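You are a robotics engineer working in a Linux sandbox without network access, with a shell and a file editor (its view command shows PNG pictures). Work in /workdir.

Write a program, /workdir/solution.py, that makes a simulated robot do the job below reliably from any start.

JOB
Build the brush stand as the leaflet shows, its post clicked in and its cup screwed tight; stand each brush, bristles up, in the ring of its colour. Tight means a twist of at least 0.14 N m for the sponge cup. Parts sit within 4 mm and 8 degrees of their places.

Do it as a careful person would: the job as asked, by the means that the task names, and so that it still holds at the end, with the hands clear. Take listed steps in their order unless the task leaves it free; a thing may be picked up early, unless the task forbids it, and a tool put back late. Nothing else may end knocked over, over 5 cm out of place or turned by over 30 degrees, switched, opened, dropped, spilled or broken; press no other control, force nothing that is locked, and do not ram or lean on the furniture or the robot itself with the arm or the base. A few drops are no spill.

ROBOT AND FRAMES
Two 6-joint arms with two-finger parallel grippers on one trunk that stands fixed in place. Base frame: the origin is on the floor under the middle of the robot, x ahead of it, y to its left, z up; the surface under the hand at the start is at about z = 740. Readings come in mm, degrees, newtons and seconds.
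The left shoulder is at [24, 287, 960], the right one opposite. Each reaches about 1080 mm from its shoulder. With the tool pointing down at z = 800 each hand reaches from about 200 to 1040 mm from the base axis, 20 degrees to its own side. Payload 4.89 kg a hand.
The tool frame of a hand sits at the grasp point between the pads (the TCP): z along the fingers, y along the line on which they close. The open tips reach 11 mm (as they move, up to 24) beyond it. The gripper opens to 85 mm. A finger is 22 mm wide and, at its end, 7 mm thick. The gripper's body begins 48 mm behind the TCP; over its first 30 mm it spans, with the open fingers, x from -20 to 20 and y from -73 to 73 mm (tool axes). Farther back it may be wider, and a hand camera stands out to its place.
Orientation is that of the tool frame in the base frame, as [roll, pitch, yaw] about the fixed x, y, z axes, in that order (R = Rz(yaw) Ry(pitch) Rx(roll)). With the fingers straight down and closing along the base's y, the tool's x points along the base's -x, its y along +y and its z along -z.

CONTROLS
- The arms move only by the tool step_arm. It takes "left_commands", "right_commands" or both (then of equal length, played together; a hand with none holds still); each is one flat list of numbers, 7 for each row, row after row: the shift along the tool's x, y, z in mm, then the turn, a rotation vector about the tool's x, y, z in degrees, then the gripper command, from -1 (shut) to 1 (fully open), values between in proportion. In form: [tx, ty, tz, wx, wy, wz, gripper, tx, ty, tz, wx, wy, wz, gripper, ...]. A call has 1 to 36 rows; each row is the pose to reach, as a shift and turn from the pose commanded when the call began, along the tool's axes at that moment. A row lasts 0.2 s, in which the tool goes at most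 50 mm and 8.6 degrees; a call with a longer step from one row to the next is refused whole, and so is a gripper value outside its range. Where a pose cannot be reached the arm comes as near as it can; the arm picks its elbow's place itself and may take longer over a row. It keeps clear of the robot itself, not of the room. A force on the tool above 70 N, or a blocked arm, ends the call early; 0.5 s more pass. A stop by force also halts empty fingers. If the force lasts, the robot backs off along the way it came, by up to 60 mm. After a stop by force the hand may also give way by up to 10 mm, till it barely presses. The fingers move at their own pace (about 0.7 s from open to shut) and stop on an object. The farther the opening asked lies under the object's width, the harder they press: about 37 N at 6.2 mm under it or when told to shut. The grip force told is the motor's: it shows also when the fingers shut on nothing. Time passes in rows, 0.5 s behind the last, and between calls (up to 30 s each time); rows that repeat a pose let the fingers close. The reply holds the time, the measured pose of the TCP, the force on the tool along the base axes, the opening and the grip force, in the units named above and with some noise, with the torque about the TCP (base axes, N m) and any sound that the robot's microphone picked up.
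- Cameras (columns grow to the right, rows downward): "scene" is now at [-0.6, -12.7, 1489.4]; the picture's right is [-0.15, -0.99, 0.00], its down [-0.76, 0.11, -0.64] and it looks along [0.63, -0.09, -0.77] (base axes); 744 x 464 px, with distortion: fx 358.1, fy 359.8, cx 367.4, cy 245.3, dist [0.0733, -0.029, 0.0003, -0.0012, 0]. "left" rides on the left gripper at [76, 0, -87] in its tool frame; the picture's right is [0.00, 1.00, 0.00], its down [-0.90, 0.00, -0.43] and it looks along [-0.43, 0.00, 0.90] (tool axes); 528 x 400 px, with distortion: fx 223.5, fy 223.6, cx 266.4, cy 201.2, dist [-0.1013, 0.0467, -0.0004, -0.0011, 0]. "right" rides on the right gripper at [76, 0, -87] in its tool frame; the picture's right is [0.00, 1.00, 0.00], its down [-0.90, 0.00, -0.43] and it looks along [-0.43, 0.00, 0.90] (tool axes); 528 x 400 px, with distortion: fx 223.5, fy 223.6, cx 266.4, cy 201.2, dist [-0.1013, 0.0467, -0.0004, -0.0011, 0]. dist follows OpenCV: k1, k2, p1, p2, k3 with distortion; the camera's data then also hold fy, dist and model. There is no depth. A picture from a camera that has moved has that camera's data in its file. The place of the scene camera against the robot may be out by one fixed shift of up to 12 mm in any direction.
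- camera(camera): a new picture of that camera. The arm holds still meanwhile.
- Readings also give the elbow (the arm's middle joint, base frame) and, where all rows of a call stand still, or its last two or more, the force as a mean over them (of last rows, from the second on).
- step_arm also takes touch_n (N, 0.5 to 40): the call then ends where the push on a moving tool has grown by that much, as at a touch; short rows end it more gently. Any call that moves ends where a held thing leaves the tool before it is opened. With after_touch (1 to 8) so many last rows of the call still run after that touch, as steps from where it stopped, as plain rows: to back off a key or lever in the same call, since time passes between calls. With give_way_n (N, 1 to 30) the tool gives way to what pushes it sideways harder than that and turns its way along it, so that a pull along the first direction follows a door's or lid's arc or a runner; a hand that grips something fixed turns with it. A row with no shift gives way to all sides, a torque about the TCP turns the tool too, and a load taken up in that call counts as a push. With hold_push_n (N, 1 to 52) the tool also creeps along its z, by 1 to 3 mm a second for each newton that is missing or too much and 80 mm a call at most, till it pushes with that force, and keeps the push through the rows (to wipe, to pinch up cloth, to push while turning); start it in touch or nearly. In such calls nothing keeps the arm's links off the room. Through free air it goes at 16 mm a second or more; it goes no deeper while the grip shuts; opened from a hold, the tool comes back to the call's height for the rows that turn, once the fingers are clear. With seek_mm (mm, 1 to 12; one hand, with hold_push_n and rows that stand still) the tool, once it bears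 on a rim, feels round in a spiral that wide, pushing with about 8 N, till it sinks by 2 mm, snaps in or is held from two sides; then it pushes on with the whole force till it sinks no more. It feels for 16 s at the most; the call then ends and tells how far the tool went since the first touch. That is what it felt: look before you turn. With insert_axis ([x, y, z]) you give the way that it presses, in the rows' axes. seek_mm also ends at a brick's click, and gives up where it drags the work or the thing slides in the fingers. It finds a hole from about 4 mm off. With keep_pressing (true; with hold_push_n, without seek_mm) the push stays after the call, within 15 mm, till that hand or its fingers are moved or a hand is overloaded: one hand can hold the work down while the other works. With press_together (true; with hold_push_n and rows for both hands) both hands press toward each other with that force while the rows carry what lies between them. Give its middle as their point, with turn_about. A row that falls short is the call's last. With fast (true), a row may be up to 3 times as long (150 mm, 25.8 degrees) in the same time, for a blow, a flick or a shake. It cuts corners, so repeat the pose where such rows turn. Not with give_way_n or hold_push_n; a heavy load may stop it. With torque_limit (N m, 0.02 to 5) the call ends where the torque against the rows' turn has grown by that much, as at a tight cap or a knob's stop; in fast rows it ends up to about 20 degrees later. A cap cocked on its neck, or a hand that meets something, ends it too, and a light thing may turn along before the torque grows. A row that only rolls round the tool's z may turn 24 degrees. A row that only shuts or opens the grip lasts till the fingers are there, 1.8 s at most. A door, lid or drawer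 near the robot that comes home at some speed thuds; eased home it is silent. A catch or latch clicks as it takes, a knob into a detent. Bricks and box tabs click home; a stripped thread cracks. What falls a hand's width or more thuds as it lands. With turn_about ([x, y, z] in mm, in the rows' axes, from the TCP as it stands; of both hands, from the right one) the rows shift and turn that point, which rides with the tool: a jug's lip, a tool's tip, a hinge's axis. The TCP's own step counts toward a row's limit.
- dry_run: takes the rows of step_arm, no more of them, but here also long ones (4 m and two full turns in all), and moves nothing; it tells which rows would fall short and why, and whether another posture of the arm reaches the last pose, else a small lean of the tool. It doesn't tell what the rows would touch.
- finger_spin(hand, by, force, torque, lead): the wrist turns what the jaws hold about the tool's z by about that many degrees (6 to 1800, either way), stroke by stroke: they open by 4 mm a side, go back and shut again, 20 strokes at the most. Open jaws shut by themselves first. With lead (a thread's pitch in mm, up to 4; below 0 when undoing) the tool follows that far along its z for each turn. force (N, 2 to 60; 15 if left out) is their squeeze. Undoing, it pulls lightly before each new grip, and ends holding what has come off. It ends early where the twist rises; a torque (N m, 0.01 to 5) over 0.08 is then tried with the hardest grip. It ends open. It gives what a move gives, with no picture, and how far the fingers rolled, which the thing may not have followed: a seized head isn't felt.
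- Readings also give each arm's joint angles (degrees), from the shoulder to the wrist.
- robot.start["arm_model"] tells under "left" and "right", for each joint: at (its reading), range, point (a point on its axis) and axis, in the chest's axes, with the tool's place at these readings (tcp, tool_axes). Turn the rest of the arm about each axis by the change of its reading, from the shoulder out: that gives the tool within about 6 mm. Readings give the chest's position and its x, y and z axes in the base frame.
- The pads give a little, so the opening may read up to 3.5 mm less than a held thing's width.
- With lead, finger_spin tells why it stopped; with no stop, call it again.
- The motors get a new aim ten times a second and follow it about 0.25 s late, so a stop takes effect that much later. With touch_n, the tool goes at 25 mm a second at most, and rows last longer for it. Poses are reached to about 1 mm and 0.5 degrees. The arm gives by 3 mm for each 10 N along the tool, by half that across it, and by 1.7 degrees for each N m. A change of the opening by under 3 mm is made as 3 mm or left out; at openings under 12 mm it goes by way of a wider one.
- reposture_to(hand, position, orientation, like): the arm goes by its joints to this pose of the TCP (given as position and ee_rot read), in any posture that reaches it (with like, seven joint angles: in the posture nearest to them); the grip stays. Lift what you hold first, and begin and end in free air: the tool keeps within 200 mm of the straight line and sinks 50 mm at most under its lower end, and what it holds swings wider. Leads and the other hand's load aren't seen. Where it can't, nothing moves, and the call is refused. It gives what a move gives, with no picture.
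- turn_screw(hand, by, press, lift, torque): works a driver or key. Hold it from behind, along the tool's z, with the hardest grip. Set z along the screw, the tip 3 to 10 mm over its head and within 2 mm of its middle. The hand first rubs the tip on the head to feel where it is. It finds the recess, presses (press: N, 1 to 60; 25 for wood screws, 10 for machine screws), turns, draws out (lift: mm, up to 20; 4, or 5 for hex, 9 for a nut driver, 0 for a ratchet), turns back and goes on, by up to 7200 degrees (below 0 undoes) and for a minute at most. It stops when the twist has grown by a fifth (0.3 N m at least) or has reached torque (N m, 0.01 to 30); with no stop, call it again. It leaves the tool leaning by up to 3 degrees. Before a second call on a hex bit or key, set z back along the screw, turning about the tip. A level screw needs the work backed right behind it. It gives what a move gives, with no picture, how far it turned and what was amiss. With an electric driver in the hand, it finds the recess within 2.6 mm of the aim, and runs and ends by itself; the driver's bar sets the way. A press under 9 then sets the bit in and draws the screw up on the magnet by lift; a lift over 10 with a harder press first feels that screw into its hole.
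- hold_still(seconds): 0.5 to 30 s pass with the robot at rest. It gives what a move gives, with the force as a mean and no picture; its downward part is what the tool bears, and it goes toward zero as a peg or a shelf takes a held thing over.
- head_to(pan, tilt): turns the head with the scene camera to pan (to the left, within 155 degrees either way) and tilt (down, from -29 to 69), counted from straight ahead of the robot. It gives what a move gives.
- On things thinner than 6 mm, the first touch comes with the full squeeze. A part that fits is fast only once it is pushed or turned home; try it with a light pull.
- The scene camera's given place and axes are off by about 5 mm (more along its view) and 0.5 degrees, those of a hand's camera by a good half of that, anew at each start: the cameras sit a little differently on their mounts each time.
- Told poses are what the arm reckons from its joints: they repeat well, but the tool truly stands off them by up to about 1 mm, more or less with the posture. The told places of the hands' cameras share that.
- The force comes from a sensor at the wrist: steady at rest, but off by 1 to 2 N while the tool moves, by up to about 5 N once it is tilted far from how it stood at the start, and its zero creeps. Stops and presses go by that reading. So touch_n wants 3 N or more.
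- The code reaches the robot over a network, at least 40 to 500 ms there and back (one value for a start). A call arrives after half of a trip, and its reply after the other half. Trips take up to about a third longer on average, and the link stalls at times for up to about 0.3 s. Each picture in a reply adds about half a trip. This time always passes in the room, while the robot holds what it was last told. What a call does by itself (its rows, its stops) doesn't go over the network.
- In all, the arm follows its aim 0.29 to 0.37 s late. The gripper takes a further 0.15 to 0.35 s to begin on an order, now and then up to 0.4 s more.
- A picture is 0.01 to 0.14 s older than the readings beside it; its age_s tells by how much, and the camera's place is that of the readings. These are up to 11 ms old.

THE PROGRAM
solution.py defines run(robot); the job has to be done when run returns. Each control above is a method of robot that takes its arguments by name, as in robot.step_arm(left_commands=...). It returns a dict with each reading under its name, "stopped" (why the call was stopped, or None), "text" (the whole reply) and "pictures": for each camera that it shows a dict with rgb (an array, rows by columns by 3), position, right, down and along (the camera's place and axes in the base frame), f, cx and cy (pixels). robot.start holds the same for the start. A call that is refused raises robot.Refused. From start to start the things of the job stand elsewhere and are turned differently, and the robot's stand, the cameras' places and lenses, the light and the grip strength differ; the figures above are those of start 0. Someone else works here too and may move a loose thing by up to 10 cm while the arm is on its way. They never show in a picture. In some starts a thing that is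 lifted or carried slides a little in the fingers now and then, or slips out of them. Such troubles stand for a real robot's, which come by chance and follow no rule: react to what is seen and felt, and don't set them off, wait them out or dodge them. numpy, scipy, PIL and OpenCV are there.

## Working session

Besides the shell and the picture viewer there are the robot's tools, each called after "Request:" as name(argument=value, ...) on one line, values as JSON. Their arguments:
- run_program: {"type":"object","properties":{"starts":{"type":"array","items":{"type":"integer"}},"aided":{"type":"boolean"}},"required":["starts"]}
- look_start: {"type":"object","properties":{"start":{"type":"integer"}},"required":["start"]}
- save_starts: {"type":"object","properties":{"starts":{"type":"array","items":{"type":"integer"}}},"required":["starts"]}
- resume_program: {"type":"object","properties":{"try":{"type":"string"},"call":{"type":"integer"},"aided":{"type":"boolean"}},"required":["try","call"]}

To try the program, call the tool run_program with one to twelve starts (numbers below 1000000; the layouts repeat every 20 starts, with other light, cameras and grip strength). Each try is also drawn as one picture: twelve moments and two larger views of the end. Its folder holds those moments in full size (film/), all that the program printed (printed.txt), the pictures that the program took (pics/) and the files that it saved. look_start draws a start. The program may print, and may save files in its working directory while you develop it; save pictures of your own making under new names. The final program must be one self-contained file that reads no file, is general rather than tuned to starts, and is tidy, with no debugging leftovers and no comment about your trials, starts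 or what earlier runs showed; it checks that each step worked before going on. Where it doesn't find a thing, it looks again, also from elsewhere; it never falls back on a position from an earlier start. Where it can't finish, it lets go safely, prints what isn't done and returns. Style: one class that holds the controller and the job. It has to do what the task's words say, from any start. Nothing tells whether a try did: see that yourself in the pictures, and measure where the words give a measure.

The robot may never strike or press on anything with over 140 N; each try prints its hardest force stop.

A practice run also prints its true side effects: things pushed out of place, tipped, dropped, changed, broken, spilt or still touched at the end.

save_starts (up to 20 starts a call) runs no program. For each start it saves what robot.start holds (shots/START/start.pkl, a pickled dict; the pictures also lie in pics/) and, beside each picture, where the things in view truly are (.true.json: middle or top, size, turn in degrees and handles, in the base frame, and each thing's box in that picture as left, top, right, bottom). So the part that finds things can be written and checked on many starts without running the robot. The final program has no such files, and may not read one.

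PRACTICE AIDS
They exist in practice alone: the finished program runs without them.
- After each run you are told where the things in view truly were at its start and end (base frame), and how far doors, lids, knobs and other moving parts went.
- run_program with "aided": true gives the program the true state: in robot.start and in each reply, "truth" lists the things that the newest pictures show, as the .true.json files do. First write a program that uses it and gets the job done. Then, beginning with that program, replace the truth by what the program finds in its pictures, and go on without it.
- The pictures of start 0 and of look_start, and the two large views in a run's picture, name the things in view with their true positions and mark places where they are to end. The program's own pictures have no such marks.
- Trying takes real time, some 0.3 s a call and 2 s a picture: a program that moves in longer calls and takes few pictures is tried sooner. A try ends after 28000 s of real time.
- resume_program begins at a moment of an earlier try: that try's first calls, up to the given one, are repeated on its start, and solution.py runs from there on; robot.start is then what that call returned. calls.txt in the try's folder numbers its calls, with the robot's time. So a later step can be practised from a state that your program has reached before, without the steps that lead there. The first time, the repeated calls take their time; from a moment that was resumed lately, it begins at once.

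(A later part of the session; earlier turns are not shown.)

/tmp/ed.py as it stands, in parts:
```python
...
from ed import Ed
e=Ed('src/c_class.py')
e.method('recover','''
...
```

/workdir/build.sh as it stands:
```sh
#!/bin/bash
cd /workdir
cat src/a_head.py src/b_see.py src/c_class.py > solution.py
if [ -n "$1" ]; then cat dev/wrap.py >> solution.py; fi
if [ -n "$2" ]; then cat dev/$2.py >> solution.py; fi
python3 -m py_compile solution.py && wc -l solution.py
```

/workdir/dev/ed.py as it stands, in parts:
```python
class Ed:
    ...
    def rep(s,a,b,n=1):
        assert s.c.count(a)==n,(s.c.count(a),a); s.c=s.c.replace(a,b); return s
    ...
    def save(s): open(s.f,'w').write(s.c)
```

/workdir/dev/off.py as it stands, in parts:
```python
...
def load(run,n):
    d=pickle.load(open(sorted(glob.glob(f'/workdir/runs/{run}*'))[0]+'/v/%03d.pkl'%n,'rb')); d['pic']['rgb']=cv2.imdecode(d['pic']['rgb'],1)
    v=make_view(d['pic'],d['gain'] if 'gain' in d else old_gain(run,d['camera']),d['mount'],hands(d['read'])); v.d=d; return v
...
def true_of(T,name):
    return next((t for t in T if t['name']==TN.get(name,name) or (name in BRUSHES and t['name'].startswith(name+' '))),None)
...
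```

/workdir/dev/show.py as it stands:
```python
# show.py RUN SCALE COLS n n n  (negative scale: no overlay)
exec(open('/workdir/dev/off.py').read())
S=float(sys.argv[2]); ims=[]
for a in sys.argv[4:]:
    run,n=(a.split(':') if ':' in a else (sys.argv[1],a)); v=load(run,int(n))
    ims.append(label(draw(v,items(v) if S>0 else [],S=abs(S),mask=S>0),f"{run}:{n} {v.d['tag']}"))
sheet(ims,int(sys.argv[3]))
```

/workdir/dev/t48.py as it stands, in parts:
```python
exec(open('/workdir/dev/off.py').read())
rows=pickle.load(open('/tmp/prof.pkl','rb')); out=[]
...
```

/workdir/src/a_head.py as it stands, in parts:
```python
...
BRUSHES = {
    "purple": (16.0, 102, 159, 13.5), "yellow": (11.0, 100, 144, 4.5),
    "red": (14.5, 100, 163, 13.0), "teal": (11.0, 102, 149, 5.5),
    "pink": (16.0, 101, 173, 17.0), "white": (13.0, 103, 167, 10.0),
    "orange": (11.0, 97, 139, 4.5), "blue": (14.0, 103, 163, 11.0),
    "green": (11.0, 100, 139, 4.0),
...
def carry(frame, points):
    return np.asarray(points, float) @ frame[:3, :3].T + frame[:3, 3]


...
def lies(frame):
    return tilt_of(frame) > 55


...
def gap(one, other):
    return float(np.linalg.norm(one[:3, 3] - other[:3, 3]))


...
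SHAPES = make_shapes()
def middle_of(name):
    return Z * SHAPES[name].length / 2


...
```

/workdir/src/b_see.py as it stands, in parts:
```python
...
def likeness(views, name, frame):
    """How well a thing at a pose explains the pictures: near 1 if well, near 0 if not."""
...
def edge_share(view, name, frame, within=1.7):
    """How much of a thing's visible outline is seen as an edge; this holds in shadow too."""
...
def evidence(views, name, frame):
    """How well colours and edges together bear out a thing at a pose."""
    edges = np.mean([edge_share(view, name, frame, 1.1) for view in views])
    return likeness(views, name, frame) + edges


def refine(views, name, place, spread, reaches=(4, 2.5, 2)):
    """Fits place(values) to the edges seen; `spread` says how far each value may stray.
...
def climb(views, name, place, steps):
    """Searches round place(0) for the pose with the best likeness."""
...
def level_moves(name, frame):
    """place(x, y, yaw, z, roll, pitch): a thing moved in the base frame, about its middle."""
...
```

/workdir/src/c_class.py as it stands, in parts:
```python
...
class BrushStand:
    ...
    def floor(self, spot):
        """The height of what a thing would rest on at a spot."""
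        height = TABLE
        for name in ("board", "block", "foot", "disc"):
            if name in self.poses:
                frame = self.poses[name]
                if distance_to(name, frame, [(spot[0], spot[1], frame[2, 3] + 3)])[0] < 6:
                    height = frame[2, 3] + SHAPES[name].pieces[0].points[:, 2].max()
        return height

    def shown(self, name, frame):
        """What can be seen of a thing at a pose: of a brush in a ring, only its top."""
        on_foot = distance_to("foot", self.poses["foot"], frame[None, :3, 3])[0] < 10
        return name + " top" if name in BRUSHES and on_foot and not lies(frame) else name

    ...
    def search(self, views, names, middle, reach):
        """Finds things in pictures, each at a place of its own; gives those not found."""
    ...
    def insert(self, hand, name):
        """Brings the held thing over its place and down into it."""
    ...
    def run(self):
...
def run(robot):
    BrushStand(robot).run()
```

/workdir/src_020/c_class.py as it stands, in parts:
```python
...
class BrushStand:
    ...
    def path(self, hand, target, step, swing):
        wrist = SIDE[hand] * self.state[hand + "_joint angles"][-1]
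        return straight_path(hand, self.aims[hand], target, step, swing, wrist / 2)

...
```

View /workdir/runs/037_start1008/film.png

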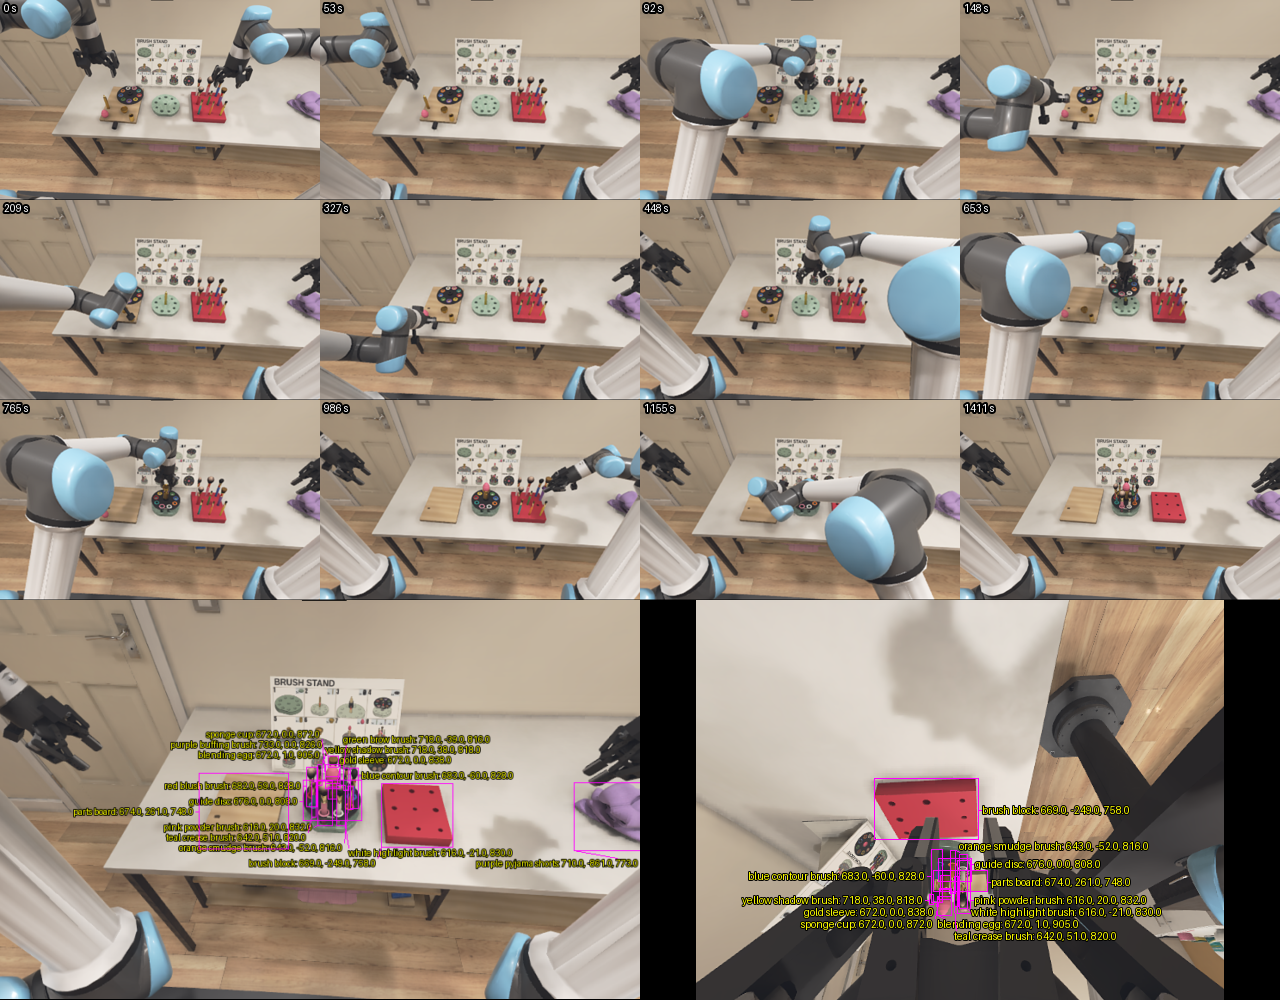

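```bash
cd /workdir && cp -r src src_037 && cp solution.py solution_037.py; ls runs/037_start1008/pics | wc -l; awk 'NR>60 && NR<200' runs/037_start1008/calls.txt | cut -c1-110 | grep -v dry_run | head -90
```

```text
358
62 72.4 s step_arm
63 73.8 s step_arm
64 74.0 s camera
65 76.8 s step_arm
66 77.0 s camera
67 79.5 s step_arm
68 79.7 s camera
69 81.8 s step_arm
70 83.8 s step_arm
72 85.7 s step_arm
73 88.7 s step_arm
74 90.1 s step_arm
75 90.4 s camera
76 92.4 s step_arm
77 96.3 s step_arm
78 98.5 s step_arm
79 101.9 s step_arm
80 103.1 s hold_still
81 104.6 s step_arm
82 105.8 s hold_still
83 107.0 s hold_still
84 108.4 s step_arm
85 109.7 s hold_still
86 111.7 s step_arm
87 113.7 s step_arm
88 114.0 s camera
91 117.8 s step_arm
92 119.2 s step_arm
93 119.5 s camera
96 123.1 s step_arm
97 124.6 s step_arm
98 124.8 s camera
101 128.4 s step_arm
102 128.7 s camera
115 136.2 s step_arm
116 137.8 s step_arm
117 138.0 s camera
118 140.7 s step_arm
119 140.9 s camera
120 143.4 s step_arm
121 143.7 s camera
122 145.9 s step_arm
124 148.3 s step_arm
125 152.0 s step_arm
126 153.4 s step_arm
127 155.2 s step_arm
130 159.6 s step_arm
131 161.2 s step_arm
132 161.4 s camera
135 165.1 s step_arm
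136 166.5 s step_arm
137 166.8 s camera
139 169.3 s step_arm
140 172.9 s step_arm
141 174.5 s step_arm
144 178.7 s step_arm
145 180.1 s step_arm
146 180.3 s camera
149 182.8 s step_arm
150 183.0 s camera
153 185.8 s step_arm
154 187.3 s step_arm
155 187.5 s camera
158 189.9 s step_arm
159 190.2 s camera
162 198.4 s step_arm
163 200.2 s step_arm
164 200.5 s camera
167 204.1 s step_arm
168 204.4 s camera
171 208.0 s step_arm
172 208.3 s camera
175 213.0 s step_arm
176 215.0 s step_arm
177 215.2 s camera
180 218.9 s step_arm
181 219.1 s camera
184 222.8 s step_arm
185 223.0 s camera
198 230.8 s step_arm
199 232.4 s step_arm
```

```bash
cd /workdir && cat > dev/e16.py <<'E'
# parts only
def _experiment(job):
    persist0 = job.persist
    class Enough(Exception): pass
    def persist(hand, name):
        if name in BRUSHES: raise Enough('parts done')
        return persist0(hand, name)
    job.persist = persist
    try: job.run()
    except Enough as e: print('END', e, len(job.done))
E
./build.sh dev e16
```

```text
1950 solution.py
```

Request:
run_program(starts=[1008,1009,1010,1011], aided=true)

```text
start 1008: the program ran to its end; ended at 953 s after 682 calls; force stops 0; side effects: none; picture: runs/038_start1008/film.png
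truly, at the start (base frame, mm): black sleeve middle [505.0, 274.0, 753.0], turned 90.0 degrees; guide disc middle [741.0, 230.0, 766.0], turned 93.0 degrees; gold sleeve middle [546.0, 186.0, 776.0], turned 101.0 degrees; blending egg middle [565.0, 340.0, 783.0], turned 167.0 degrees; pink powder brush middle [745.0, -249.0, 832.0], turned -91.0 degrees; teal crease brush middle [595.0, -188.0, 820.0], turned -91.0 degrees; red blush brush middle [670.0, -188.0, 828.0], turned -91.0 degrees; yellow shadow brush middle [594.0, -308.0, 818.0], turned -91.0 degrees; purple buffing brush middle [669.0, -308.0, 826.0], turned -91.0 degrees; green brow brush middle [670.0, -248.0, 816.0], turned -91.0 degrees; blue contour brush middle [744.0, -309.0, 828.0], turned -91.0 degrees; orange smudge brush middle [595.0, -248.0, 816.0], turned -91.0 degrees; white highlight brush middle [745.0, -189.0, 830.0], turned -91.0 degrees; gold post middle [625.0, 341.0, 805.0], turned -92.0 degrees; sponge cup middle [603.0, 239.0, 769.0], turned -11.0 degrees; brush block middle [669.0, -249.0, 758.0], turned -91.0 degrees
truly, at the end (base frame, mm): guide disc middle [676.0, 0.0, 808.0], turned -90.0 degrees; gold sleeve middle [672.0, 1.0, 838.0], turned 87.0 degrees; blending egg middle [672.0, 1.0, 905.0], turned 137.0 degrees; pink powder brush middle [745.0, -249.0, 832.0], turned -91.0 degrees; teal crease brush middle [595.0, -188.0, 820.0], turned -91.0 degrees; red blush brush middle [670.0, -188.0, 828.0], turned -91.0 degrees; yellow shadow brush middle [594.0, -308.0, 818.0], turned -91.0 degrees; purple buffing brush middle [669.0, -308.0, 826.0], turned -91.0 degrees; green brow brush middle [670.0, -248.0, 816.0], turned -91.0 degrees; blue contour brush middle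 [744.0, -309.0, 828.0], turned -91.0 degrees; orange smudge brush middle [595.0, -248.0, 816.0], turned -91.0 degrees; white highlight brush middle [745.0, -189.0, 830.0], turned -91.0 degrees; sponge cup middle [672.0, 0.0, 872.0], turned -37.0 degrees; marble foot middle [676.0, 0.0, 751.0], turned -90.0 degrees; brush block middle [669.0, -249.0, 758.0], turned -91.0 degrees; purple pyjama shorts middle [710.0, -861.0, 773.0], its own corners (two of the hem, then the upper outer ends) [[659.0, -853.0, 741.0], [665.0, -972.0, 741.0], [774.0, -985.0, 745.0], [799.0, -835.0, 743.0]], the middle of its top edge [728.0, -940.0, 741.0], 18% lying open
Trouble: the black sleeve is not where it was.
Trouble: the black sleeve is not where it was.
Trouble: the black sleeve is not where it was.
Trouble: the black sleeve is not where it was.
Trouble: the black sleeve is not where it was.
END parts done 6
real 560 cpu 61

start 1009: the program ran to its end; ended at 2600 s after 2086 calls; force stops 0; side effects: tidy high on the floor; picture: runs/038_start1009/film.png
truly, at the start (base frame, mm): black sleeve middle [414.0, 255.0, 774.0], turned 85.0 degrees; guide disc middle [589.0, 195.0, 766.0], turned -88.0 degrees; gold sleeve middle [369.0, 232.0, 754.0], turned 81.0 degrees; blending egg middle [424.0, 120.0, 783.0], turned -88.0 degrees; pink powder brush middle [563.0, -288.0, 832.0], turned -90.0 degrees; teal crease brush middle [414.0, -227.0, 820.0], turned -90.0 degrees; red blush brush middle [489.0, -228.0, 828.0], turned -90.0 degrees; yellow shadow brush middle [413.0, -347.0, 818.0], turned -90.0 degrees; purple buffing brush middle [488.0, -348.0, 826.0], turned -90.0 degrees; green brow brush middle [488.0, -288.0, 816.0], turned -90.0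 degrees; blue contour brush middle [563.0, -348.0, 828.0], turned -90.0 degrees; orange smudge brush middle [413.0, -287.0, 816.0], turned -90.0 degrees; white highlight brush middle [564.0, -228.0, 830.0], turned -90.0 degrees; gold post middle [481.0, 270.0, 805.0], turned -88.0 degrees; sponge cup middle [454.0, 186.0, 769.0], turned -88.0 degrees; brush block middle [488.0, -288.0, 758.0], turned -90.0 degrees
truly, at the end (base frame, mm): guide disc middle [526.0, -50.0, 808.0], turned -90.0 degrees; blending egg middle [424.0, 120.0, 783.0], turned -88.0 degrees; pink powder brush middle [563.0, -288.0, 832.0], turned -90.0 degrees; teal crease brush middle [414.0, -227.0, 820.0], turned -90.0 degrees; red blush brush middle [489.0, -228.0, 828.0], turned -90.0 degrees; yellow shadow brush middle [413.0, -347.0, 818.0], turned -90.0 degrees; purple buffing brush middle [488.0, -348.0, 826.0], turned -90.0 degrees; green brow brush middle [488.0, -288.0, 816.0], turned -90.0 degrees; blue contour brush middle [563.0, -348.0, 828.0], turned -90.0 degrees; orange smudge brush middle [413.0, -287.0, 816.0], turned -90.0 degrees; white highlight brush middle [564.0, -228.0, 830.0], turned -90.0 degrees; gold post middle [522.0, -50.0, 807.0], turned -90.0 degrees; sponge cup middle [454.0, 186.0, 769.0], turned -88.0 degrees; purple pyjama shorts middle [560.0, -911.0, 773.0], its own corners (two of the hem, then the upper outer ends) [[509.0, -903.0, 741.0], [515.0, -1022.0, 741.0], [624.0, -1035.0, 745.0], [649.0, -885.0, 743.0]], the middle of its top edge [578.0, -990.0, 741.0], 18% lying open; brush block middle [488.0, -288.0, 758.0], turned -90.0 degrees; parts board middle [537.0, 193.0, 748.0], turned -88.0 degrees
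Trouble: the gold sleeve left the fingers.
Trouble: the gold sleeve was not found.
Trouble: the gold sleeve was not found.
Trouble: the gold sleeve was not found.
Trouble: the gold sleeve was not found.
Trouble: the gold sleeve was not found.
Trouble: the gold sleeve is not where it was.
Trouble: the gold sleeve was not found.
Trouble: the gold sleeve was not found.
Trouble: the gold sleeve was not found.
Stopped: the gold sleeve could not be put in its place.
Not in place: gold sleeve, cup, egg, purple, green, yellow, red, teal, pink, white, orange, blue.
real 1351 cpu 208

start 1010: the program ran to its end; ended at 493 s after 314 calls; force stops 0; side effects: none; picture: runs/038_start1010/film.png
truly, at the start (base frame, mm): black sleeve middle [435.0, 218.0, 774.0], turned -16.0 degrees; guide disc middle [581.0, 162.0, 766.0], turned -89.0 degrees; gold sleeve middle [473.0, 90.0, 776.0], turned -89.0 degrees; blending egg middle [334.0, 98.0, 757.0], turned -94.0 degrees; pink powder brush middle [584.0, -343.0, 832.0], turned -96.0 degrees; teal crease brush middle [441.0, -268.0, 820.0], turned -96.0 degrees; red blush brush middle [515.0, -275.0, 828.0], turned -96.0 degrees; yellow shadow brush middle [428.0, -387.0, 818.0], turned -96.0 degrees; purple buffing brush middle [503.0, -395.0, 826.0], turned -96.0 degrees; green brow brush middle [509.0, -335.0, 816.0], turned -96.0 degrees; blue contour brush middle [577.0, -403.0, 828.0], turned -96.0 degrees; orange smudge brush middle [434.0, -327.0, 816.0], turned -96.0 degrees; white highlight brush middle [590.0, -283.0, 830.0], turned -96.0 degrees; gold post middle [474.0, 238.0, 805.0], turned -89.0 degrees; sponge cup middle [446.0, 155.0, 769.0], turned -89.0 degrees; parts board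 middle [529.0, 161.0, 748.0], turned -89.0 degrees
truly, at the end (base frame, mm): guide disc middle [525.0, -98.0, 808.0], turned -91.0 degrees; gold sleeve middle [521.0, -98.0, 838.0], turned -89.0 degrees; blending egg middle [522.0, -98.0, 905.0], turned 49.0 degrees; pink powder brush middle [584.0, -343.0, 832.0], turned -96.0 degrees; teal crease brush middle [441.0, -268.0, 820.0], turned -96.0 degrees; red blush brush middle [515.0, -275.0, 828.0], turned -96.0 degrees; yellow shadow brush middle [428.0, -387.0, 818.0], turned -96.0 degrees; purple buffing brush middle [503.0, -395.0, 826.0], turned -96.0 degrees; green brow brush middle [509.0, -335.0, 816.0], turned -96.0 degrees; blue contour brush middle [577.0, -403.0, 828.0], turned -96.0 degrees; orange smudge brush middle [434.0, -327.0, 816.0], turned -96.0 degrees; white highlight brush middle [590.0, -283.0, 830.0], turned -96.0 degrees; sponge cup middle [521.0, -99.0, 872.0], turned 96.0 degrees; marble foot middle [525.0, -99.0, 751.0], turned -91.0 degrees; brush block middle [509.0, -335.0, 758.0], turned -96.0 degrees; purple pyjama shorts middle [560.0, -961.0, 773.0], its own corners (two of the hem, then the upper outer ends) [[509.0, -952.0, 741.0], [516.0, -1072.0, 741.0], [624.0, -1084.0, 745.0], [650.0, -935.0, 743.0]], the middle of its top edge [579.0, -1039.0, 741.0], 18% lying open
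END parts done 6
real 311 cpu 28

start 1011: the program ran to its end; ended at 598 s after 315 calls; force stops 0; side effects: none; picture: runs/038_start1011/film.png
truly, at the start (base frame, mm): black sleeve middle [609.0, 214.0, 774.0], turned -95.0 degrees; guide disc middle [728.0, 190.0, 766.0], turned -90.0 degrees; gold sleeve middle [586.0, 116.0, 776.0], turned 123.0 degrees; blending egg middle [553.0, 172.0, 783.0], turned 71.0 degrees; pink powder brush middle [717.0, -302.0, 832.0], turned -89.0 degrees; teal crease brush middle [566.0, -245.0, 820.0], turned -89.0 degrees; red blush brush middle [641.0, -244.0, 828.0], turned -89.0 degrees; yellow shadow brush middle [568.0, -365.0, 818.0], turned -89.0 degrees; purple buffing brush middle [643.0, -364.0, 826.0], turned -89.0 degrees; green brow brush middle [642.0, -304.0, 816.0], turned -89.0 degrees; blue contour brush middle [718.0, -362.0, 828.0], turned -89.0 degrees; orange smudge brush middle [567.0, -305.0, 816.0], turned -89.0 degrees; white highlight brush middle [716.0, -242.0, 830.0], turned -89.0 degrees; gold post middle [623.0, 268.0, 805.0], turned -90.0 degrees; sponge cup middle [551.0, 291.0, 769.0], turned 58.0 degrees; parts board middle [676.0, 190.0, 748.0], turned -90.0 degrees
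truly, at the end (base frame, mm): guide disc middle [676.0, -50.0, 808.0], turned -90.0 degrees; gold sleeve middle [671.0, -50.0, 838.0], turned 107.0 degrees; blending egg middle [672.0, -51.0, 905.0], turned 56.0 degrees; pink powder brush middle [717.0, -302.0, 832.0], turned -89.0 degrees; teal crease brush middle [566.0, -245.0, 820.0], turned -89.0 degrees; red blush brush middle [641.0, -244.0, 828.0], turned -89.0 degrees; yellow shadow brush middle [568.0, -365.0, 818.0], turned -89.0 degrees; purple buffing brush middle [643.0, -364.0, 826.0], turned -89.0 degrees; green brow brush middle [642.0, -304.0, 816.0], turned -89.0 degrees; blue contour brush middle [718.0, -362.0, 828.0], turned -89.0 degrees; orange smudge brush middle [567.0, -305.0, 816.0], turned -89.0 degrees; white highlight brush middle [716.0, -242.0, 830.0], turned -89.0 degrees; sponge cup middle [672.0, -50.0, 872.0], turned 33.0 degrees; marble foot middle [676.0, -50.0, 751.0], turned -90.0 degrees; brush block middle [642.0, -304.0, 758.0], turned -89.0 degrees; purple pyjama shorts middle [710.0, -911.0, 773.0], its own corners (two of the hem, then the upper outer ends) [[659.0, -902.0, 741.0], [666.0, -1022.0, 741.0], [774.0, -1034.0, 745.0], [800.0, -885.0, 743.0]], the middle of its top edge [729.0, -989.0, 741.0], 18% lying open
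END parts done 6
real 368 cpu 28
```

```bash
cd /workdir && grep -n "black sleeve" runs/038_start1008/log.txt | cut -c1-200 | sed -n 1,40p; echo; awk '/> install left gold sleeve/{f=1} f{print; n++} n>75{exit}' runs/038_start1009/log.txt | cut -c1-190 | grep -v "sightings\|choose_grasp"
```

```text
58:  45.9   > search ['post', 'black sleeve', 'gold sleeve', 'cup', 'egg']
61:  45.9    > sightings black sleeve
71:            black sleeve [505.4 275.  753.5] yaw 1.0 tilt 90.0 | err [0.4 1.  0.5] yaw 180.0 tilt 90 
152: 114.8  > install left black sleeve
153: 114.8   > fetch left black sleeve
154: 114.8    > study left black sleeve
162: 128.1     > pin_down black sleeve
163: 128.1      > sightings black sleeve
165: 128.1     < pin_down True cpu 0.6 black sleeve [506.  274.7 753.3] yaw -0.0 tilt 89.6 | err [1.  0.7 0.3] yaw 180.0 tilt 90
166: 128.1    < study True cpu 0.8 black sleeve [506.  274.7 753.3] yaw -0.0 tilt 89.6 | err [1.  0.7 0.3] yaw 180.0 tilt 90
167: 128.1    > take left black sleeve
168: 128.1     > choose_grasp left black sleeve
174: 137.5     > measure black sleeve
175: 137.5     < measure True cpu 0.0 black sleeve [505.9 275.2 753.3] yaw -179.2 tilt 90.4 | err [0.9 1.2 0.3] yaw 180.0 tilt 90
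178: 140.5     > measure black sleeve
179: 140.5     < measure True cpu 0.0 black sleeve [506.2 275.  753.3] yaw -179.5 tilt 90.4 | err [1.2 1.  0.3] yaw 180.0 tilt 90
182: 143.2     > measure black sleeve
183: 143.2     < measure True cpu 0.0 black sleeve [490.9 275.  753.3] yaw 170.8 tilt 90.4 | err [-14.1   1.    0.3] yaw 180.0 tilt 90
184: 143.2    ! take RuntimeError('the black sleeve is not where it was')
185: 143.2   ! fetch RuntimeError('the black sleeve is not where it was')
186: 143.2  ! install RuntimeError('the black sleeve is not where it was')
187: 143.2  > recover left black sleeve False
224: 188.1    > search ['black sleeve', 'gold sleeve', 'cup', 'egg']
225: 188.1     > sightings black sleeve
234:            black sleeve [505.7 275.  753.5] yaw 0.3 tilt 90.0 | err [0.7 1.  0.5] yaw 180.0 tilt 90 
239: 188.1   > study left black sleeve
247: 205.5    > pin_down black sleeve
248: 205.5     > sightings black sleeve
250: 205.5    < pin_down True cpu 0.5 black sleeve [506.  274.8 753.3] yaw -179.8 tilt 90.1 | err [1.  0.8 0.3] yaw 180.0 tilt 90
251: 205.5   < study True cpu 0.8 black sleeve [506.  274.8 753.3] yaw -179.8 tilt 90.1 | err [1.  0.8 0.3] yaw 180.0 tilt 90
252: 205.5  < recover  cpu 5.5 black sleeve [506.  274.8 753.3] yaw -179.8 tilt 90.1 | err [1.  0.8 0.3] yaw 180.0 tilt 90
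253: 205.5  > install left black sleeve
254: 205.5   > fetch left black sleeve
255: 205.5    > study left black sleeve
263: 220.1     > pin_down black sleeve
264: 220.1      > sightings black sleeve
266: 220.1     < pin_down True cpu 0.6 black sleeve [506.1 274.8 753.3] yaw -0.2 tilt 89.9 | err [1.1 0.8 0.3] yaw 180.0 tilt 90
267: 220.1    < study True cpu 0.8 black sleeve [506.1 274.8 753.3] yaw -0.2 tilt 89.9 | err [1.1 0.8 0.3] yaw 180.0 tilt 90
268: 220.1    > take left black sleeve
269: 220.1     > choose_grasp left black sleeve

 249.6  > install left gold sleeve
 249.6   > fetch left gold sleeve
 249.6    > study left gold sleeve
 253.4     . step l [355.1 254.1 894.4] [-60.1  28.1  -0.1] F [ 1.5 -1.  -2.2] g 84.7 0.1   
 255.0     . step l [355.2 254.  885.4] [-60.   28.1  -0.2] F [ 1.  -0.9 -1.9] g 84.7 0.0   
 255.0     * view 36 left
 259.2     . step l [355.3 254.1 884.7] [-60.   -0.2   0.1] F [ 0.4  0.1 -0.3] g 84.7 0.3   
 262.4     . step l [342.5 232.4 884.8] [-0.1 -0.  -0. ] F [ 0.5 -0.1 -0.5] g 84.7 0.0   
 264.6     . step l [342.  231.9 884.9] [-0.1 28.  -0.1] F [ 0.4  0.  -1.9] g 84.7 0.0   
 264.6     * view 37 left
 269.0     . step l [354.8 210.2 885.3] [59.7 28.   0.1] F [-0.5  1.5  0.1] g 84.7 0.2   
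 269.0     * view 38 left
 269.0     > pin_down gold sleeve
 269.0         [(0.83, [369, 232, 754], 89), (0.42, [376, 231, 760], 0)]
 269.0     < pin_down True cpu 0.9 gold sleeve [368.7 232.  753.9] yaw -9.1 tilt 90.1 | err [-0.3  0.  -0.1] yaw 171.0 tilt 90
 269.0    < study True cpu 1.2 gold sleeve [368.7 232.  753.9] yaw -9.1 tilt 90.1 | err [-0.3  0.  -0.1] yaw 171.0 tilt 90
 269.0    > take left gold sleeve
 269.0        []
 269.0    < take  cpu 0.8 gold sleeve [368.7 232.  753.9] yaw -9.1 tilt 90.1 | err [-0.3  0.  -0.1] yaw 171.0 tilt 90
 269.0    > set_aside left gold sleeve
 269.0        [(np.float64(0.3), array([ 60., -45.,   0.]), 51), (np.float64(0.12), array([-30.1,  45. ,   0. ]), 51)]
 269.0        [(np.float64(0.29), array([-60., -45.,   0.]), 51), (np.float64(0.12), array([-30.1,  45. ,   0. ]), 51)]
 269.0        [(np.float64(0.25), array([ -0., -35.,   0.]), 51), (np.float64(0.14), array([-30.1,  55. ,   0. ]), 51)]
 269.0        [(np.float64(0.29), array([-60., -45.,  -0.]), 51), (np.float64(0.12), array([-30.1,  45. ,   0. ]), 51)]
 269.0        [(np.float64(0.3), array([ 60., -45.,   0.]), 51), (np.float64(0.12), array([-30.1,  45. ,   0. ]), 51)]
 269.0        [(np.float64(0.25), array([ -0., -35.,   0.]), 51), (np.float64(0.14), array([-30.1,  55. ,   0. ]), 51)]
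 269.0        [(np.float64(0.3), array([ 60., -45.,   0.]), 51), (np.float64(0.12), array([-30.1,  45. ,   0. ]), 51)]
 269.0        [(np.float64(0.29), array([-60., -45.,   0.]), 51), (np.float64(0.12), array([-30.1,  45. ,   0. ]), 51)]
 269.0        [(np.float64(0.25), array([  0., -35.,   0.]), 51), (np.float64(0.14), array([-30.1,  55. ,   0. ]), 51)]
 269.0        [(np.float64(0.29), array([-60., -45.,  -0.]), 51), (np.float64(0.12), array([-30.1,  45. ,   0. ]), 51)]
 269.0        [(np.float64(0.3), array([ 60., -45.,   0.]), 51), (np.float64(0.12), array([-30.1,  45. ,   0. ]), 51)]
 269.0        [(np.float64(0.25), array([  0., -35.,   0.]), 51), (np.float64(0.14), array([-30.1,  55. ,   0. ]), 51)]
 269.0     > take left gold sleeve
 269.0         [(np.float64(0.1), array([-9.1, -0.1, -0. ]), 51), (np.float64(0.14), array([60., -0.,  0.]), 51)]
 325.0      . step l [360.4 234.2 884.8] [-9.3 -0.  -0.1] F [ 0.   0.2 -0.3] g 50.8 0.1   
 326.8      . step l [360.2 234.1 834.4] [-9.3 -0.  -0.1] F [ 0.1 -0.1 -0.5] g 50.8 0.1   
 326.8      * view 39 left
 326.8      > measure gold sleeve
 326.8      < measure True cpu 0.0 gold sleeve [368.3 231.9 753.9] yaw -9.0 tilt 90.1 | err [-0.7 -0.1 -0.1] yaw 171.0 tilt 90
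 330.0      . step l [359.8 233.6 799.1] [-9.3 -0.  -0.1] F [ 0.3  0.1 -0.2] g 50.8 0.1 {'touch_n': 5}  
 330.0      * view 40 left
 330.0      > measure gold sleeve
 330.0      < measure True cpu 0.0 gold sleeve [368.3 232.  753.9] yaw -8.9 tilt 90.1 | err [-0.7 -0.  -0.1] yaw 171.0 tilt 90
 333.1      . step l [359.8 233.4 769.1] [-8.8 -0.1 -0.1] F [ 0.1 -0.2 -0.1] g 50.8 0.1 {'touch_n': 5}  
 333.1      * view 41 left
 333.1      > measure gold sleeve
 333.1      < measure True cpu 0.1 gold sleeve [368.4 231.9 753.9] yaw -9.1 tilt 90.1 | err [-0.6 -0.1 -0.1] yaw 171.0 tilt 90
```

```bash
cd /workdir && awk '/333.1 .*view 41/{f=1} f{print; n++} n>45{exit}' runs/038_start1009/log.txt | cut -c1-230 ; grep -n "view" runs/038_start1008/log.txt | sed -n 20,28p; python3 dev/show.py 038_start1008 1.2 3 23 24 25
```

```text
 333.1      * view 41 left
 333.1      > measure gold sleeve
 333.1      < measure True cpu 0.1 gold sleeve [368.4 231.9 753.9] yaw -9.1 tilt 90.1 | err [-0.6 -0.1 -0.1] yaw 171.0 tilt 90
 335.7      . step l [359.8 233.4 769.1] [-8.8 -0.1 -0.1] F [ 0.2 -0.1  0.3] g 26.9 29.7   
 335.7     < take  cpu 3.2
 337.9     . step l [359.9 233.4 784.5] [-8.8 -0.1 -0.1] F [ 0.  -0.1 -1. ] g 26.9 30.1 {'touch_n': 6}  
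 337.9     > put_down left
 339.9      . step l [359.6 233.5 829.5] [-8.8 -0.1 -0.1] F [ 0.   0.4 -0.7] g 0.0 23.2  stopped in row 3 (left hand): the held thing left the tool; the commanded pose is now the measured one 
 339.9     ! put_down RuntimeError('the gold sleeve left the fingers')
 339.9    ! set_aside RuntimeError('the gold sleeve left the fingers')
 339.9   ! fetch RuntimeError('the gold sleeve left the fingers')
 339.9  ! install RuntimeError('the gold sleeve left the fingers')
 339.9  > recover left gold sleeve False
 341.7   . step l [359.1 233.5 889. ] [-8.7 -0.1 -0.1] F [ 0.   0.1 -0.7] g 0.0 23.4   ['heard: thud, thud']
 344.1   . step l [ 359.5  233.5 1020. ] [-8.8 -0.  -0.1] F [ 0.   0.3 -0.7] g 0.0 23.2   
 347.7   . step l [ 420.1  510.6 1019.8] [-84.8  25.1   0. ] F [ 0.6 -1.3 -1.7] g 0.0 23.4   
 349.2   . step l [ 422.   510.3 1019.5] [-84.7  25.1   0. ] F [ 0.9 -1.2 -1.7] g 0.0 23.5   
 351.6   . step l [ 422.1  510.4 1019.5] [-85.1  25.1  -0. ] F [ 0.7 -1.1 -1.2] g 85.0 0.1   
 351.6   > find_stand right
 354.0    . step r [ 421.4 -610.  1024.4] [85.  24.9  0. ] F [-0.1  0.9 -0.8] g 85.0 0.1   
 358.0    . step r [ 514.4  -55.5 1024.6] [40.2 10.   0. ] F [-0.7 -0.1 -0.1] g 85.0 0.1   
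 358.0    * view 42 right
 362.4    . step r [ 513.1  -47.  1024.7] [-20.    9.9  -0. ] F [-0.4 -0.6 -0.2] g 85.0 0.1   
 362.4    * view 43 right
 362.4    > locate disc ['foot', 'post', 'black sleeve']
 362.4    < locate  cpu 0.5 
            disc [526.5 -49.1 808. ] yaw -0.1 tilt 0.0 | err [0.5 0.9 0. ] yaw 0.0 tilt 0 
            foot [526.5 -49.1 751. ] yaw -0.1 tilt 0.0 | err [0.5 0.9 0. ] yaw 0.0 tilt 0 
            post [522.5 -49.1 806.5] yaw -0.1 tilt 0.0 | err [ 0.5  0.9 -0.5] yaw 0.0 tilt 0 
            black sleeve [522.5 -49.1 780. ] yaw -0.1 tilt 0.0 | err [ 0.5 -0.1  0. ] yaw 144.0 tilt 0
 362.4   < find_stand  cpu 0.7 
            foot [526.5 -49.1 751. ] yaw -0.1 tilt 0.0 | err [0.5 0.9 0. ] yaw 0.0 tilt 0 
            disc [526.5 -49.1 808. ] yaw -0.1 tilt 0.0 | err [0.5 0.9 0. ] yaw 0.0 tilt 0
 367.4   . step r [ 437.5 -515.3 1025.5] [67.5 22.9 -0.2] F [-0.6  0.5 -0.8] g 85.0 0.1   
 369.2   . step r [ 422.4 -609.1 1024.3] [85.  24.7  0.1] F [-0.4  0.8 -0.5] g 85.0 0.0   
 370.8   . step r [ 422.5 -609.2 1020.5] [85.  24.6  0.1] F [-0.7  0.4 -0.6] g 85.0 0.0   
 370.8   > find_parts left
 375.3    . step l [ 405.1   84.2 1019.6] [ 0.  -0.2 -0.1] F [-0.5  0.1 -0.3] g 85.0 0.2   
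 376.9    . step l [405.7  83.8 990.1] [ 0.  -0.2 -0.2] F [-0.3 -0.1  0.3] g 85.0 0.0   
 376.9    * view 44 left
 380.2    . step l [535.8  83.8 989.6] [ 0.  -0.2 -0.2] F [-0.7 -0.1 -0.1] g 85.0 0.1   
 380.2    * view 45 left
 383.8    . step l [535.5 304.  989.8] [-0.1 -0.   0. ] F [ 0.  -0.2 -0.5] g 85.0 0.1   
 383.8    * view 46 left
 387.1    . step l [405.4 303.6 989.7] [-0.1  0.1  0. ] F [-0.1  0.1 -0.3] g 85.0 0.1   
 387.1    * view 47 left
159: 124.2     * view 20 left
161: 128.1     * view 21 left
173: 137.5     * view 22 left
177: 140.5     * view 23 left
181: 143.2     * view 24 left
196: 161.0    * view 25 right
198: 164.9    * view 26 right
210: 178.2    * view 27 left
212: 180.9    * view 28 left
```

View /workdir/pics/a.png

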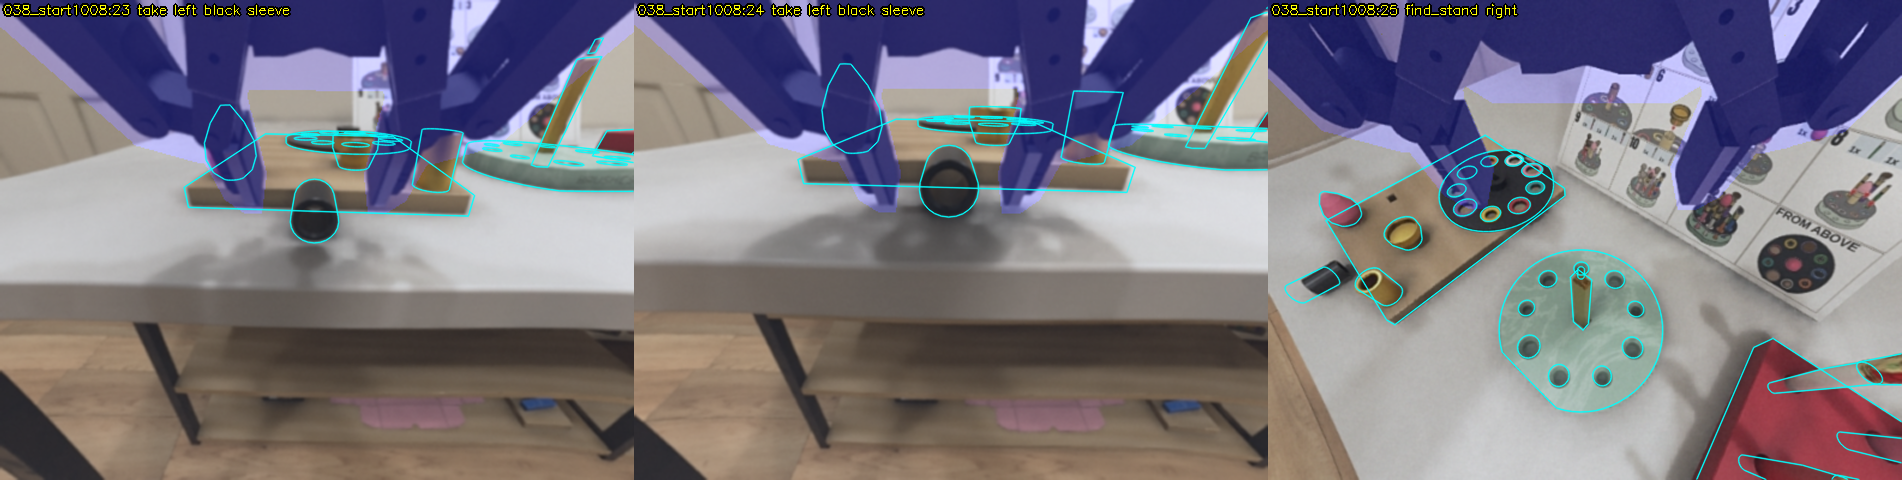

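```bash
cd /workdir && cat > dev/t50.py <<'E'
# replay all logged 'take' views: compare the last-look decisions
exec(open('/workdir/dev/off.py').read())
import re,os
rows=[]
for d in sorted(glob.glob('runs/0[23][0-9]_start*')):
    if int(d[5:8])<26 or not os.path.exists(d+'/log.txt'): continue
    L=open(d+'/log.txt').read().split('\n')
    for i,l in enumerate(L):
        m=re.search(r'\* view (\d+) (\w+)',l)
        if m and i+1<len(L) and '> measure' in L[i+1]:
            name=re.search(r'> measure (.*?)( \[|$)',L[i+1]).group(1).strip()
            try: v=load(d[5:],int(m.group(1)))
            except Exception as e: continue
            if not v.d['tag'].startswith('take'): continue
            frame=v.d['poses'][name]; t=true_of(v.d['truth'].values(),name)
            turns = name in ("foot", "disc") or lies(frame)
            mv=lambda f:level_moves(name,f)
            score, near = climb([v], name, mv(frame), (3, 3, 3)[:2 + turns])
            c=lambda f:carry(f,middle_of(name)+(4*X if name=='disc' else 0))
            err=lambda f:np.linalg.norm((c(f)-t['centre'])[:2]) if t else -1
            if gap(near,frame)>5 or score<SHAPES[name].seen or err(frame)>4:
                f0=refine([v],name,mv(frame),(5,5,5)[:2+turns]); f1=refine([v],name,mv(near),(5,5,5)[:2+turns])
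                print(d[5:],m.group(1),name,'lies' if lies(frame) else '','score %.2f gap %.1f | old err %.1f like %.2f edge %.2f | ref err %.1f like %.2f edge %.2f| near err %.1f like %.2f edge %.2f'%(score,gap(near,frame),*[x for f in (frame,f0,f1) for x in (err(f),likeness([v],name,f),edge_share(v,name,f,1.1))]),flush=True)
E
timeout 560 python3 dev/t50.py | cut -c1-190 | tail -70
```

```text
026_start181 31 disc  score 0.11 gap 6.8 | old err 29.5 like 0.01 edge -0.05 | ref err 28.4 like -0.01 edge -0.01| near err 36.1 like 0.06 edge -0.17
026_start183 98 post lies score 0.26 gap 1.5 | old err 0.3 like 0.26 edge -0.25 | ref err 2.8 like 0.24 edge -0.30| near err 1.7 like 0.26 edge -0.35
026_start183 162 post lies score 0.25 gap 1.3 | old err 0.5 like 0.25 edge -0.23 | ref err 3.0 like 0.24 edge -0.30| near err 1.8 like 0.25 edge -0.34
026_start183 172 post lies score 0.29 gap 2.4 | old err 0.1 like 0.28 edge -0.34 | ref err 2.4 like 0.27 edge -0.30| near err 2.4 like 0.27 edge -0.30
026_start183 226 post lies score 0.51 gap 4.2 | old err 4.1 like 0.43 edge -0.36 | ref err 1.0 like 0.51 edge -0.36| near err 1.1 like 0.51 edge -0.36
026_start188 24 black sleeve lies score 0.46 gap 6.4 | old err 0.5 like 0.41 edge 0.69 | ref err 0.7 like 0.41 edge 0.69| near err 0.7 like 0.41 edge 0.69
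026_start189 35 black sleeve  score 0.00 gap 9.7 | old err 60.3 like -0.00 edge -0.05 | ref err 67.0 like -0.09 edge 0.03| near err 65.0 like 0.00 edge 0.00
026_start192 54 gold sleeve  score 0.23 gap 2.0 | old err 1.6 like 0.22 edge 0.55 | ref err 1.4 like 0.22 edge 0.55| near err 1.4 like 0.22 edge 0.55
028_start203 31 post lies score 0.52 gap 7.4 | old err 1.7 like 0.45 edge 0.63 | ref err 1.7 like 0.46 edge 0.66| near err 4.7 like 0.47 edge 0.61
028_start221 86 egg  score 0.88 gap 1.7 | old err 5.0 like 0.86 edge 0.26 | ref err 5.5 like 0.87 edge 0.42| near err 5.6 like 0.87 edge 0.42
028_start221 87 egg  score 0.83 gap 2.0 | old err 5.3 like 0.82 edge 0.05 | ref err 7.7 like 0.83 edge -0.00| near err 7.9 like 0.83 edge -0.00
028_start235 32 gold sleeve  score 0.00 gap 13.5 | old err 70.2 like -0.00 edge -0.01 | ref err 72.8 like -0.00 edge -0.01| near err 76.4 like 0.00 edge 0.01
029_start248 24 black sleeve lies score 0.45 gap 12.8 | old err 1.9 like 0.39 edge 0.71 | ref err 2.1 like 0.39 edge 0.74| near err 6.2 like 0.43 edge 0.16
036_start235 38 black sleeve  score 0.08 gap 3.2 | old err 78.5 like 0.04 edge 0.06 | ref err 80.8 like 0.08 edge 0.06| near err 77.7 like 0.08 edge 0.02
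036_start252 37 black sleeve  score 0.00 gap 1.5 | old err 57.8 like 0.00 edge 0.00 | ref err 57.8 like 0.00 edge 0.00| near err 56.4 like 0.00 edge 0.00
036_start256 29 post lies score 0.10 gap 1.9 | old err 0.8 like 0.05 edge 0.77 | ref err 0.5 like 0.07 edge 0.81| near err 0.5 like 0.07 edge 0.81
036_start256 30 post lies score 0.12 gap 0.8 | old err 0.5 like 0.09 edge 0.84 | ref err 0.6 like 0.09 edge 0.84| near err 0.6 like 0.09 edge 0.84
036_start256 31 post lies score 0.19 gap 0.3 | old err 0.5 like 0.18 edge 0.78 | ref err 0.7 like 0.18 edge 0.82| near err 0.7 like 0.18 edge 0.82
036_start259 37 black sleeve  score 0.00 gap 6.0 | old err 58.7 like -0.00 edge -0.01 | ref err 60.9 like -0.02 edge 0.11| near err 57.4 like 0.00 edge 0.01
038_start1008 24 black sleeve lies score 0.58 gap 19.1 | old err 1.6 like 0.40 edge 0.67 | ref err 1.9 like 0.40 edge 0.69| near err 14.2 like 0.55 edge -0.00
038_start1008 39 black sleeve lies score 0.59 gap 18.8 | old err 1.1 like 0.39 edge 0.63 | ref err 1.2 like 0.39 edge 0.66| near err 14.5 like 0.55 edge -0.03
038_start1008 54 black sleeve lies score 0.58 gap 19.3 | old err 1.5 like 0.39 edge 0.67 | ref err 1.8 like 0.39 edge 0.69| near err 13.8 like 0.55 edge 0.03
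038_start1008 70 black sleeve lies score 0.59 gap 18.9 | old err 1.6 like 0.41 edge 0.57 | ref err 2.3 like 0.39 edge 0.74| near err 14.9 like 0.56 edge 0.04
038_start1008 85 black sleeve lies score 0.59 gap 24.1 | old err 1.3 like 0.40 edge 0.60 | ref err 1.8 like 0.40 edge 0.66| near err 32.4 like 0.46 edge 0.14
038_start1009 254 gold sleeve  score 0.26 gap 9.8 | old err 568.2 like 0.24 edge 0.32 | ref err 568.4 like 0.26 edge 0.32| near err 568.2 like 0.26 edge 0.28
038_start1009 255 gold sleeve  score 0.22 gap 0.8 | old err 568.4 like 0.21 edge 0.29 | ref err 568.3 like 0.21 edge 0.29| near err 568.3 like 0.21 edge 0.29
038_start1009 256 gold sleeve  score 0.16 gap 0.6 | old err 568.3 like 0.16 edge 0.28 | ref err 568.3 like 0.16 edge 0.28| near err 568.3 like 0.16 edge 0.28
```

```bash
cd /workdir && python3 - <<'E'
import sys; sys.path.insert(0,'dev')
from ed import Ed
c=Ed('src/c_class.py')
c.rep('''        frame = self.poses[name]
        turns = name in ("foot", "disc") or lies(frame)
        score, near = climb(views[-1:], name, level_moves(name, frame), (3, 3, 3)[:2 + turns])
        if score < SHAPES[name].seen:
            if edge_share(views[-1], name, frame) < 0.35:
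                return False
        elif gap(near, frame) > 5:
            frame, views = near, views[-1:]
''','''        frame, last = self.poses[name], views[-1:]
        turns = name in ("foot", "disc") or lies(frame)
        score, near = climb(last, name, level_moves(name, frame), (3, 3, 3)[:2 + turns])
        if score < SHAPES[name].seen:
            if edge_share(views[-1], name, frame) < 0.35:
                return False
        elif gap(near, frame) > 5 and evidence(last, name, near) > evidence(last, name, frame):
            frame, views = near, last
''')
c.save()
E
for d in runs/0[23]*_start*; do [ -f $d/log.txt ] && awk -v d=${d##runs/} '/DROP/{dr=NR} /> install/{cur=$4" "$5} /left the tool/{ if (!(dr && NR-dr<3)) {getline nx; if (nx !~ /DROP/) print d, cur, substr($0,1,95)} }' $d/log.txt; done | sed 's/  */ /g' | cut -c1-130 | head -60
```

```text
020_start117 left cup 281.7 . step l [341.2 386.7 926.6] [15.1 0.2 0.3] F [ 0.1 0.3 -0.7] g 0.0 13.9 stopped 
021_start122 left egg 412.1 . step l [418.7 184.6 792.2] [-14.9 -0. -0.2] F [-0.4 0.3 -1.3] g 38.0 1.5 stop
021_start126 left egg 409.1 . step l [465.3 21.2 791.7] [-30.3 0.1 -0. ] F [-0.2 0.3 0.4] g 32.8 7.1 stop
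021_start129 left egg 497.2 . step l [424.8 118.4 791.7] [-30.1 0.1 -0.1] F [-0.2 1.1 2.3] g 33.3 9.4 stop
021_start129 left egg 498.4 . step l [424.7 118.6 804.1] [-30.1 0.1 -0.1] F [0.2 0.9 0.2] g 35.6 1.8 {'touch_n
021_start129 left egg 503.7 . step l [424.6 118.6 806.9] [-30. -0. 0.] F [0. 1. 0.] g 32.5 1.0 {'touch_n': 6} s
021_start129 left egg 577.7 . step l [424.3 118.3 792.3] [-30. 0.1 -0.1] F [-0.4 0.9 1.1] g 39.3 1.4 stop
021_start129 left egg 579.2 . step l [423.8 118.5 808.4] [-30. -0. -0.1] F [-0.1 1.1 0.4] g 32.0 2.3 {'touc
021_start131 left egg 469.6 . step l [553.6 171.8 792.1] [-14.8 -0. -0.1] F [1. 0.6 0.6] g 38.8 1.9 stopped
021_start131 left egg 471.2 . step l [553.7 171.9 805.2] [-14.8 -0. -0. ] F [0.1 0.2 0.2] g 31.3 5.1 {'touch_n
022_start129 497.1 . step l [425. 118.4 791.5] [-30.1 0.1 -0.1] F [0.9 1.1 1.6] g 34.1 5.6 stopped in
022_start129 541.9 . step l [425.2 118.3 792.5] [-30.1 0.1 -0.1] F [0.1 0.7 1.2] g 35.1 3.7 stopped in
023_start132 left disc 263.8 . step l [623.2 185.1 914.8] [-30.5 -0. 0.3] F [-0.2 0. -0.3] g 0.0 18.0 stopp
023_start135 right green 539.3 . step r [ 587.1 -184.3 1025.8] [99.2 34.9 0.2] F [ 0.5 -1.5 0. ] g 0.0 31.7 stopp
024_start143 right yellow 549.2 . step r [ 644.3 -181.2 1045.2] [-38.4 45.2 -0.2] F [-1.6 0.5 -2.3] g 0.0 33.2 st
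024_start151 right white 788.6 . step r [607.5 -71. 982.8] [13.8 32.5 0.1] F [-0.6 -0.4 -1.6] g 0.0 20.4 stopped in
025_start160 left cup 368.1 . step l [493.1 177.2 926.1] [14.2 0.1 -0.1] F [ 0.4 0.3 -0.8] g 0.0 22.2 stopped 
026_start180 left disc 265.1 . step l [625.1 183.3 803.8] [-30. -0.1 0.1] F [-0.6 0.1 0.3] g 0.0 24.3 {'touc
027_start180 left disc 474.4 . step l [571.7 -50.9 925.2] [-30.3 0.2 0.1] F [-0.1 0.5 0.2] g 0.0 24.1 stopp
027_start181 left black 136.3 . step l [444.3 269.5 923.4] [-0.1 0.2 -0.2] F [-0.4 -0.1 -0.4] g 0.0 30.1 stopped 
035_start331 left black 146.8 . step l [608.5 213.4 934.8] [-1. -0. -0.] F [-0.1 0.4 0.5] g 0.0 22.0 stopped in 
035_start385 left disc 210.6 . step l [551.4 47.4 924.5] [-27.1 0.1 0.1] F [ 0.2 0.4 -0.2] g 0.0 23.5 stopp
035_start385 right green 720.1 . step r [ 562.3 -178.7 1028.4] [102.1 25.1 0.3] F [ 2.4 2.8 -0.2] g 0.0 22.9 st
035_start385 right orange 1159.5 . step r [ 450.2 -283.1 945.5] [ 9.3 45. -0.3] F [1.4 0.4 0.9] g 0.0 23.1 stopped 
036_start235 left disc 407.1 . step l [632.1 205.7 923.7] [-26.9 -0. 0.2] F [-0.8 -0.4 0. ] g 0.0 21.8 stopp
036_start235 left disc 501.3 . step l [632.6 209.1 924.7] [-22.1 -0. -0.2] F [-0.5 -0.8 -0.3] g 21.2 0.1 stopp
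038_start1009 left gold 339.9 . step l [359.6 233.5 829.5] [-8.8 -0.1 -0.1] F [ 0. 0.4 -0.7] g 0.0 23.2 stoppe
```

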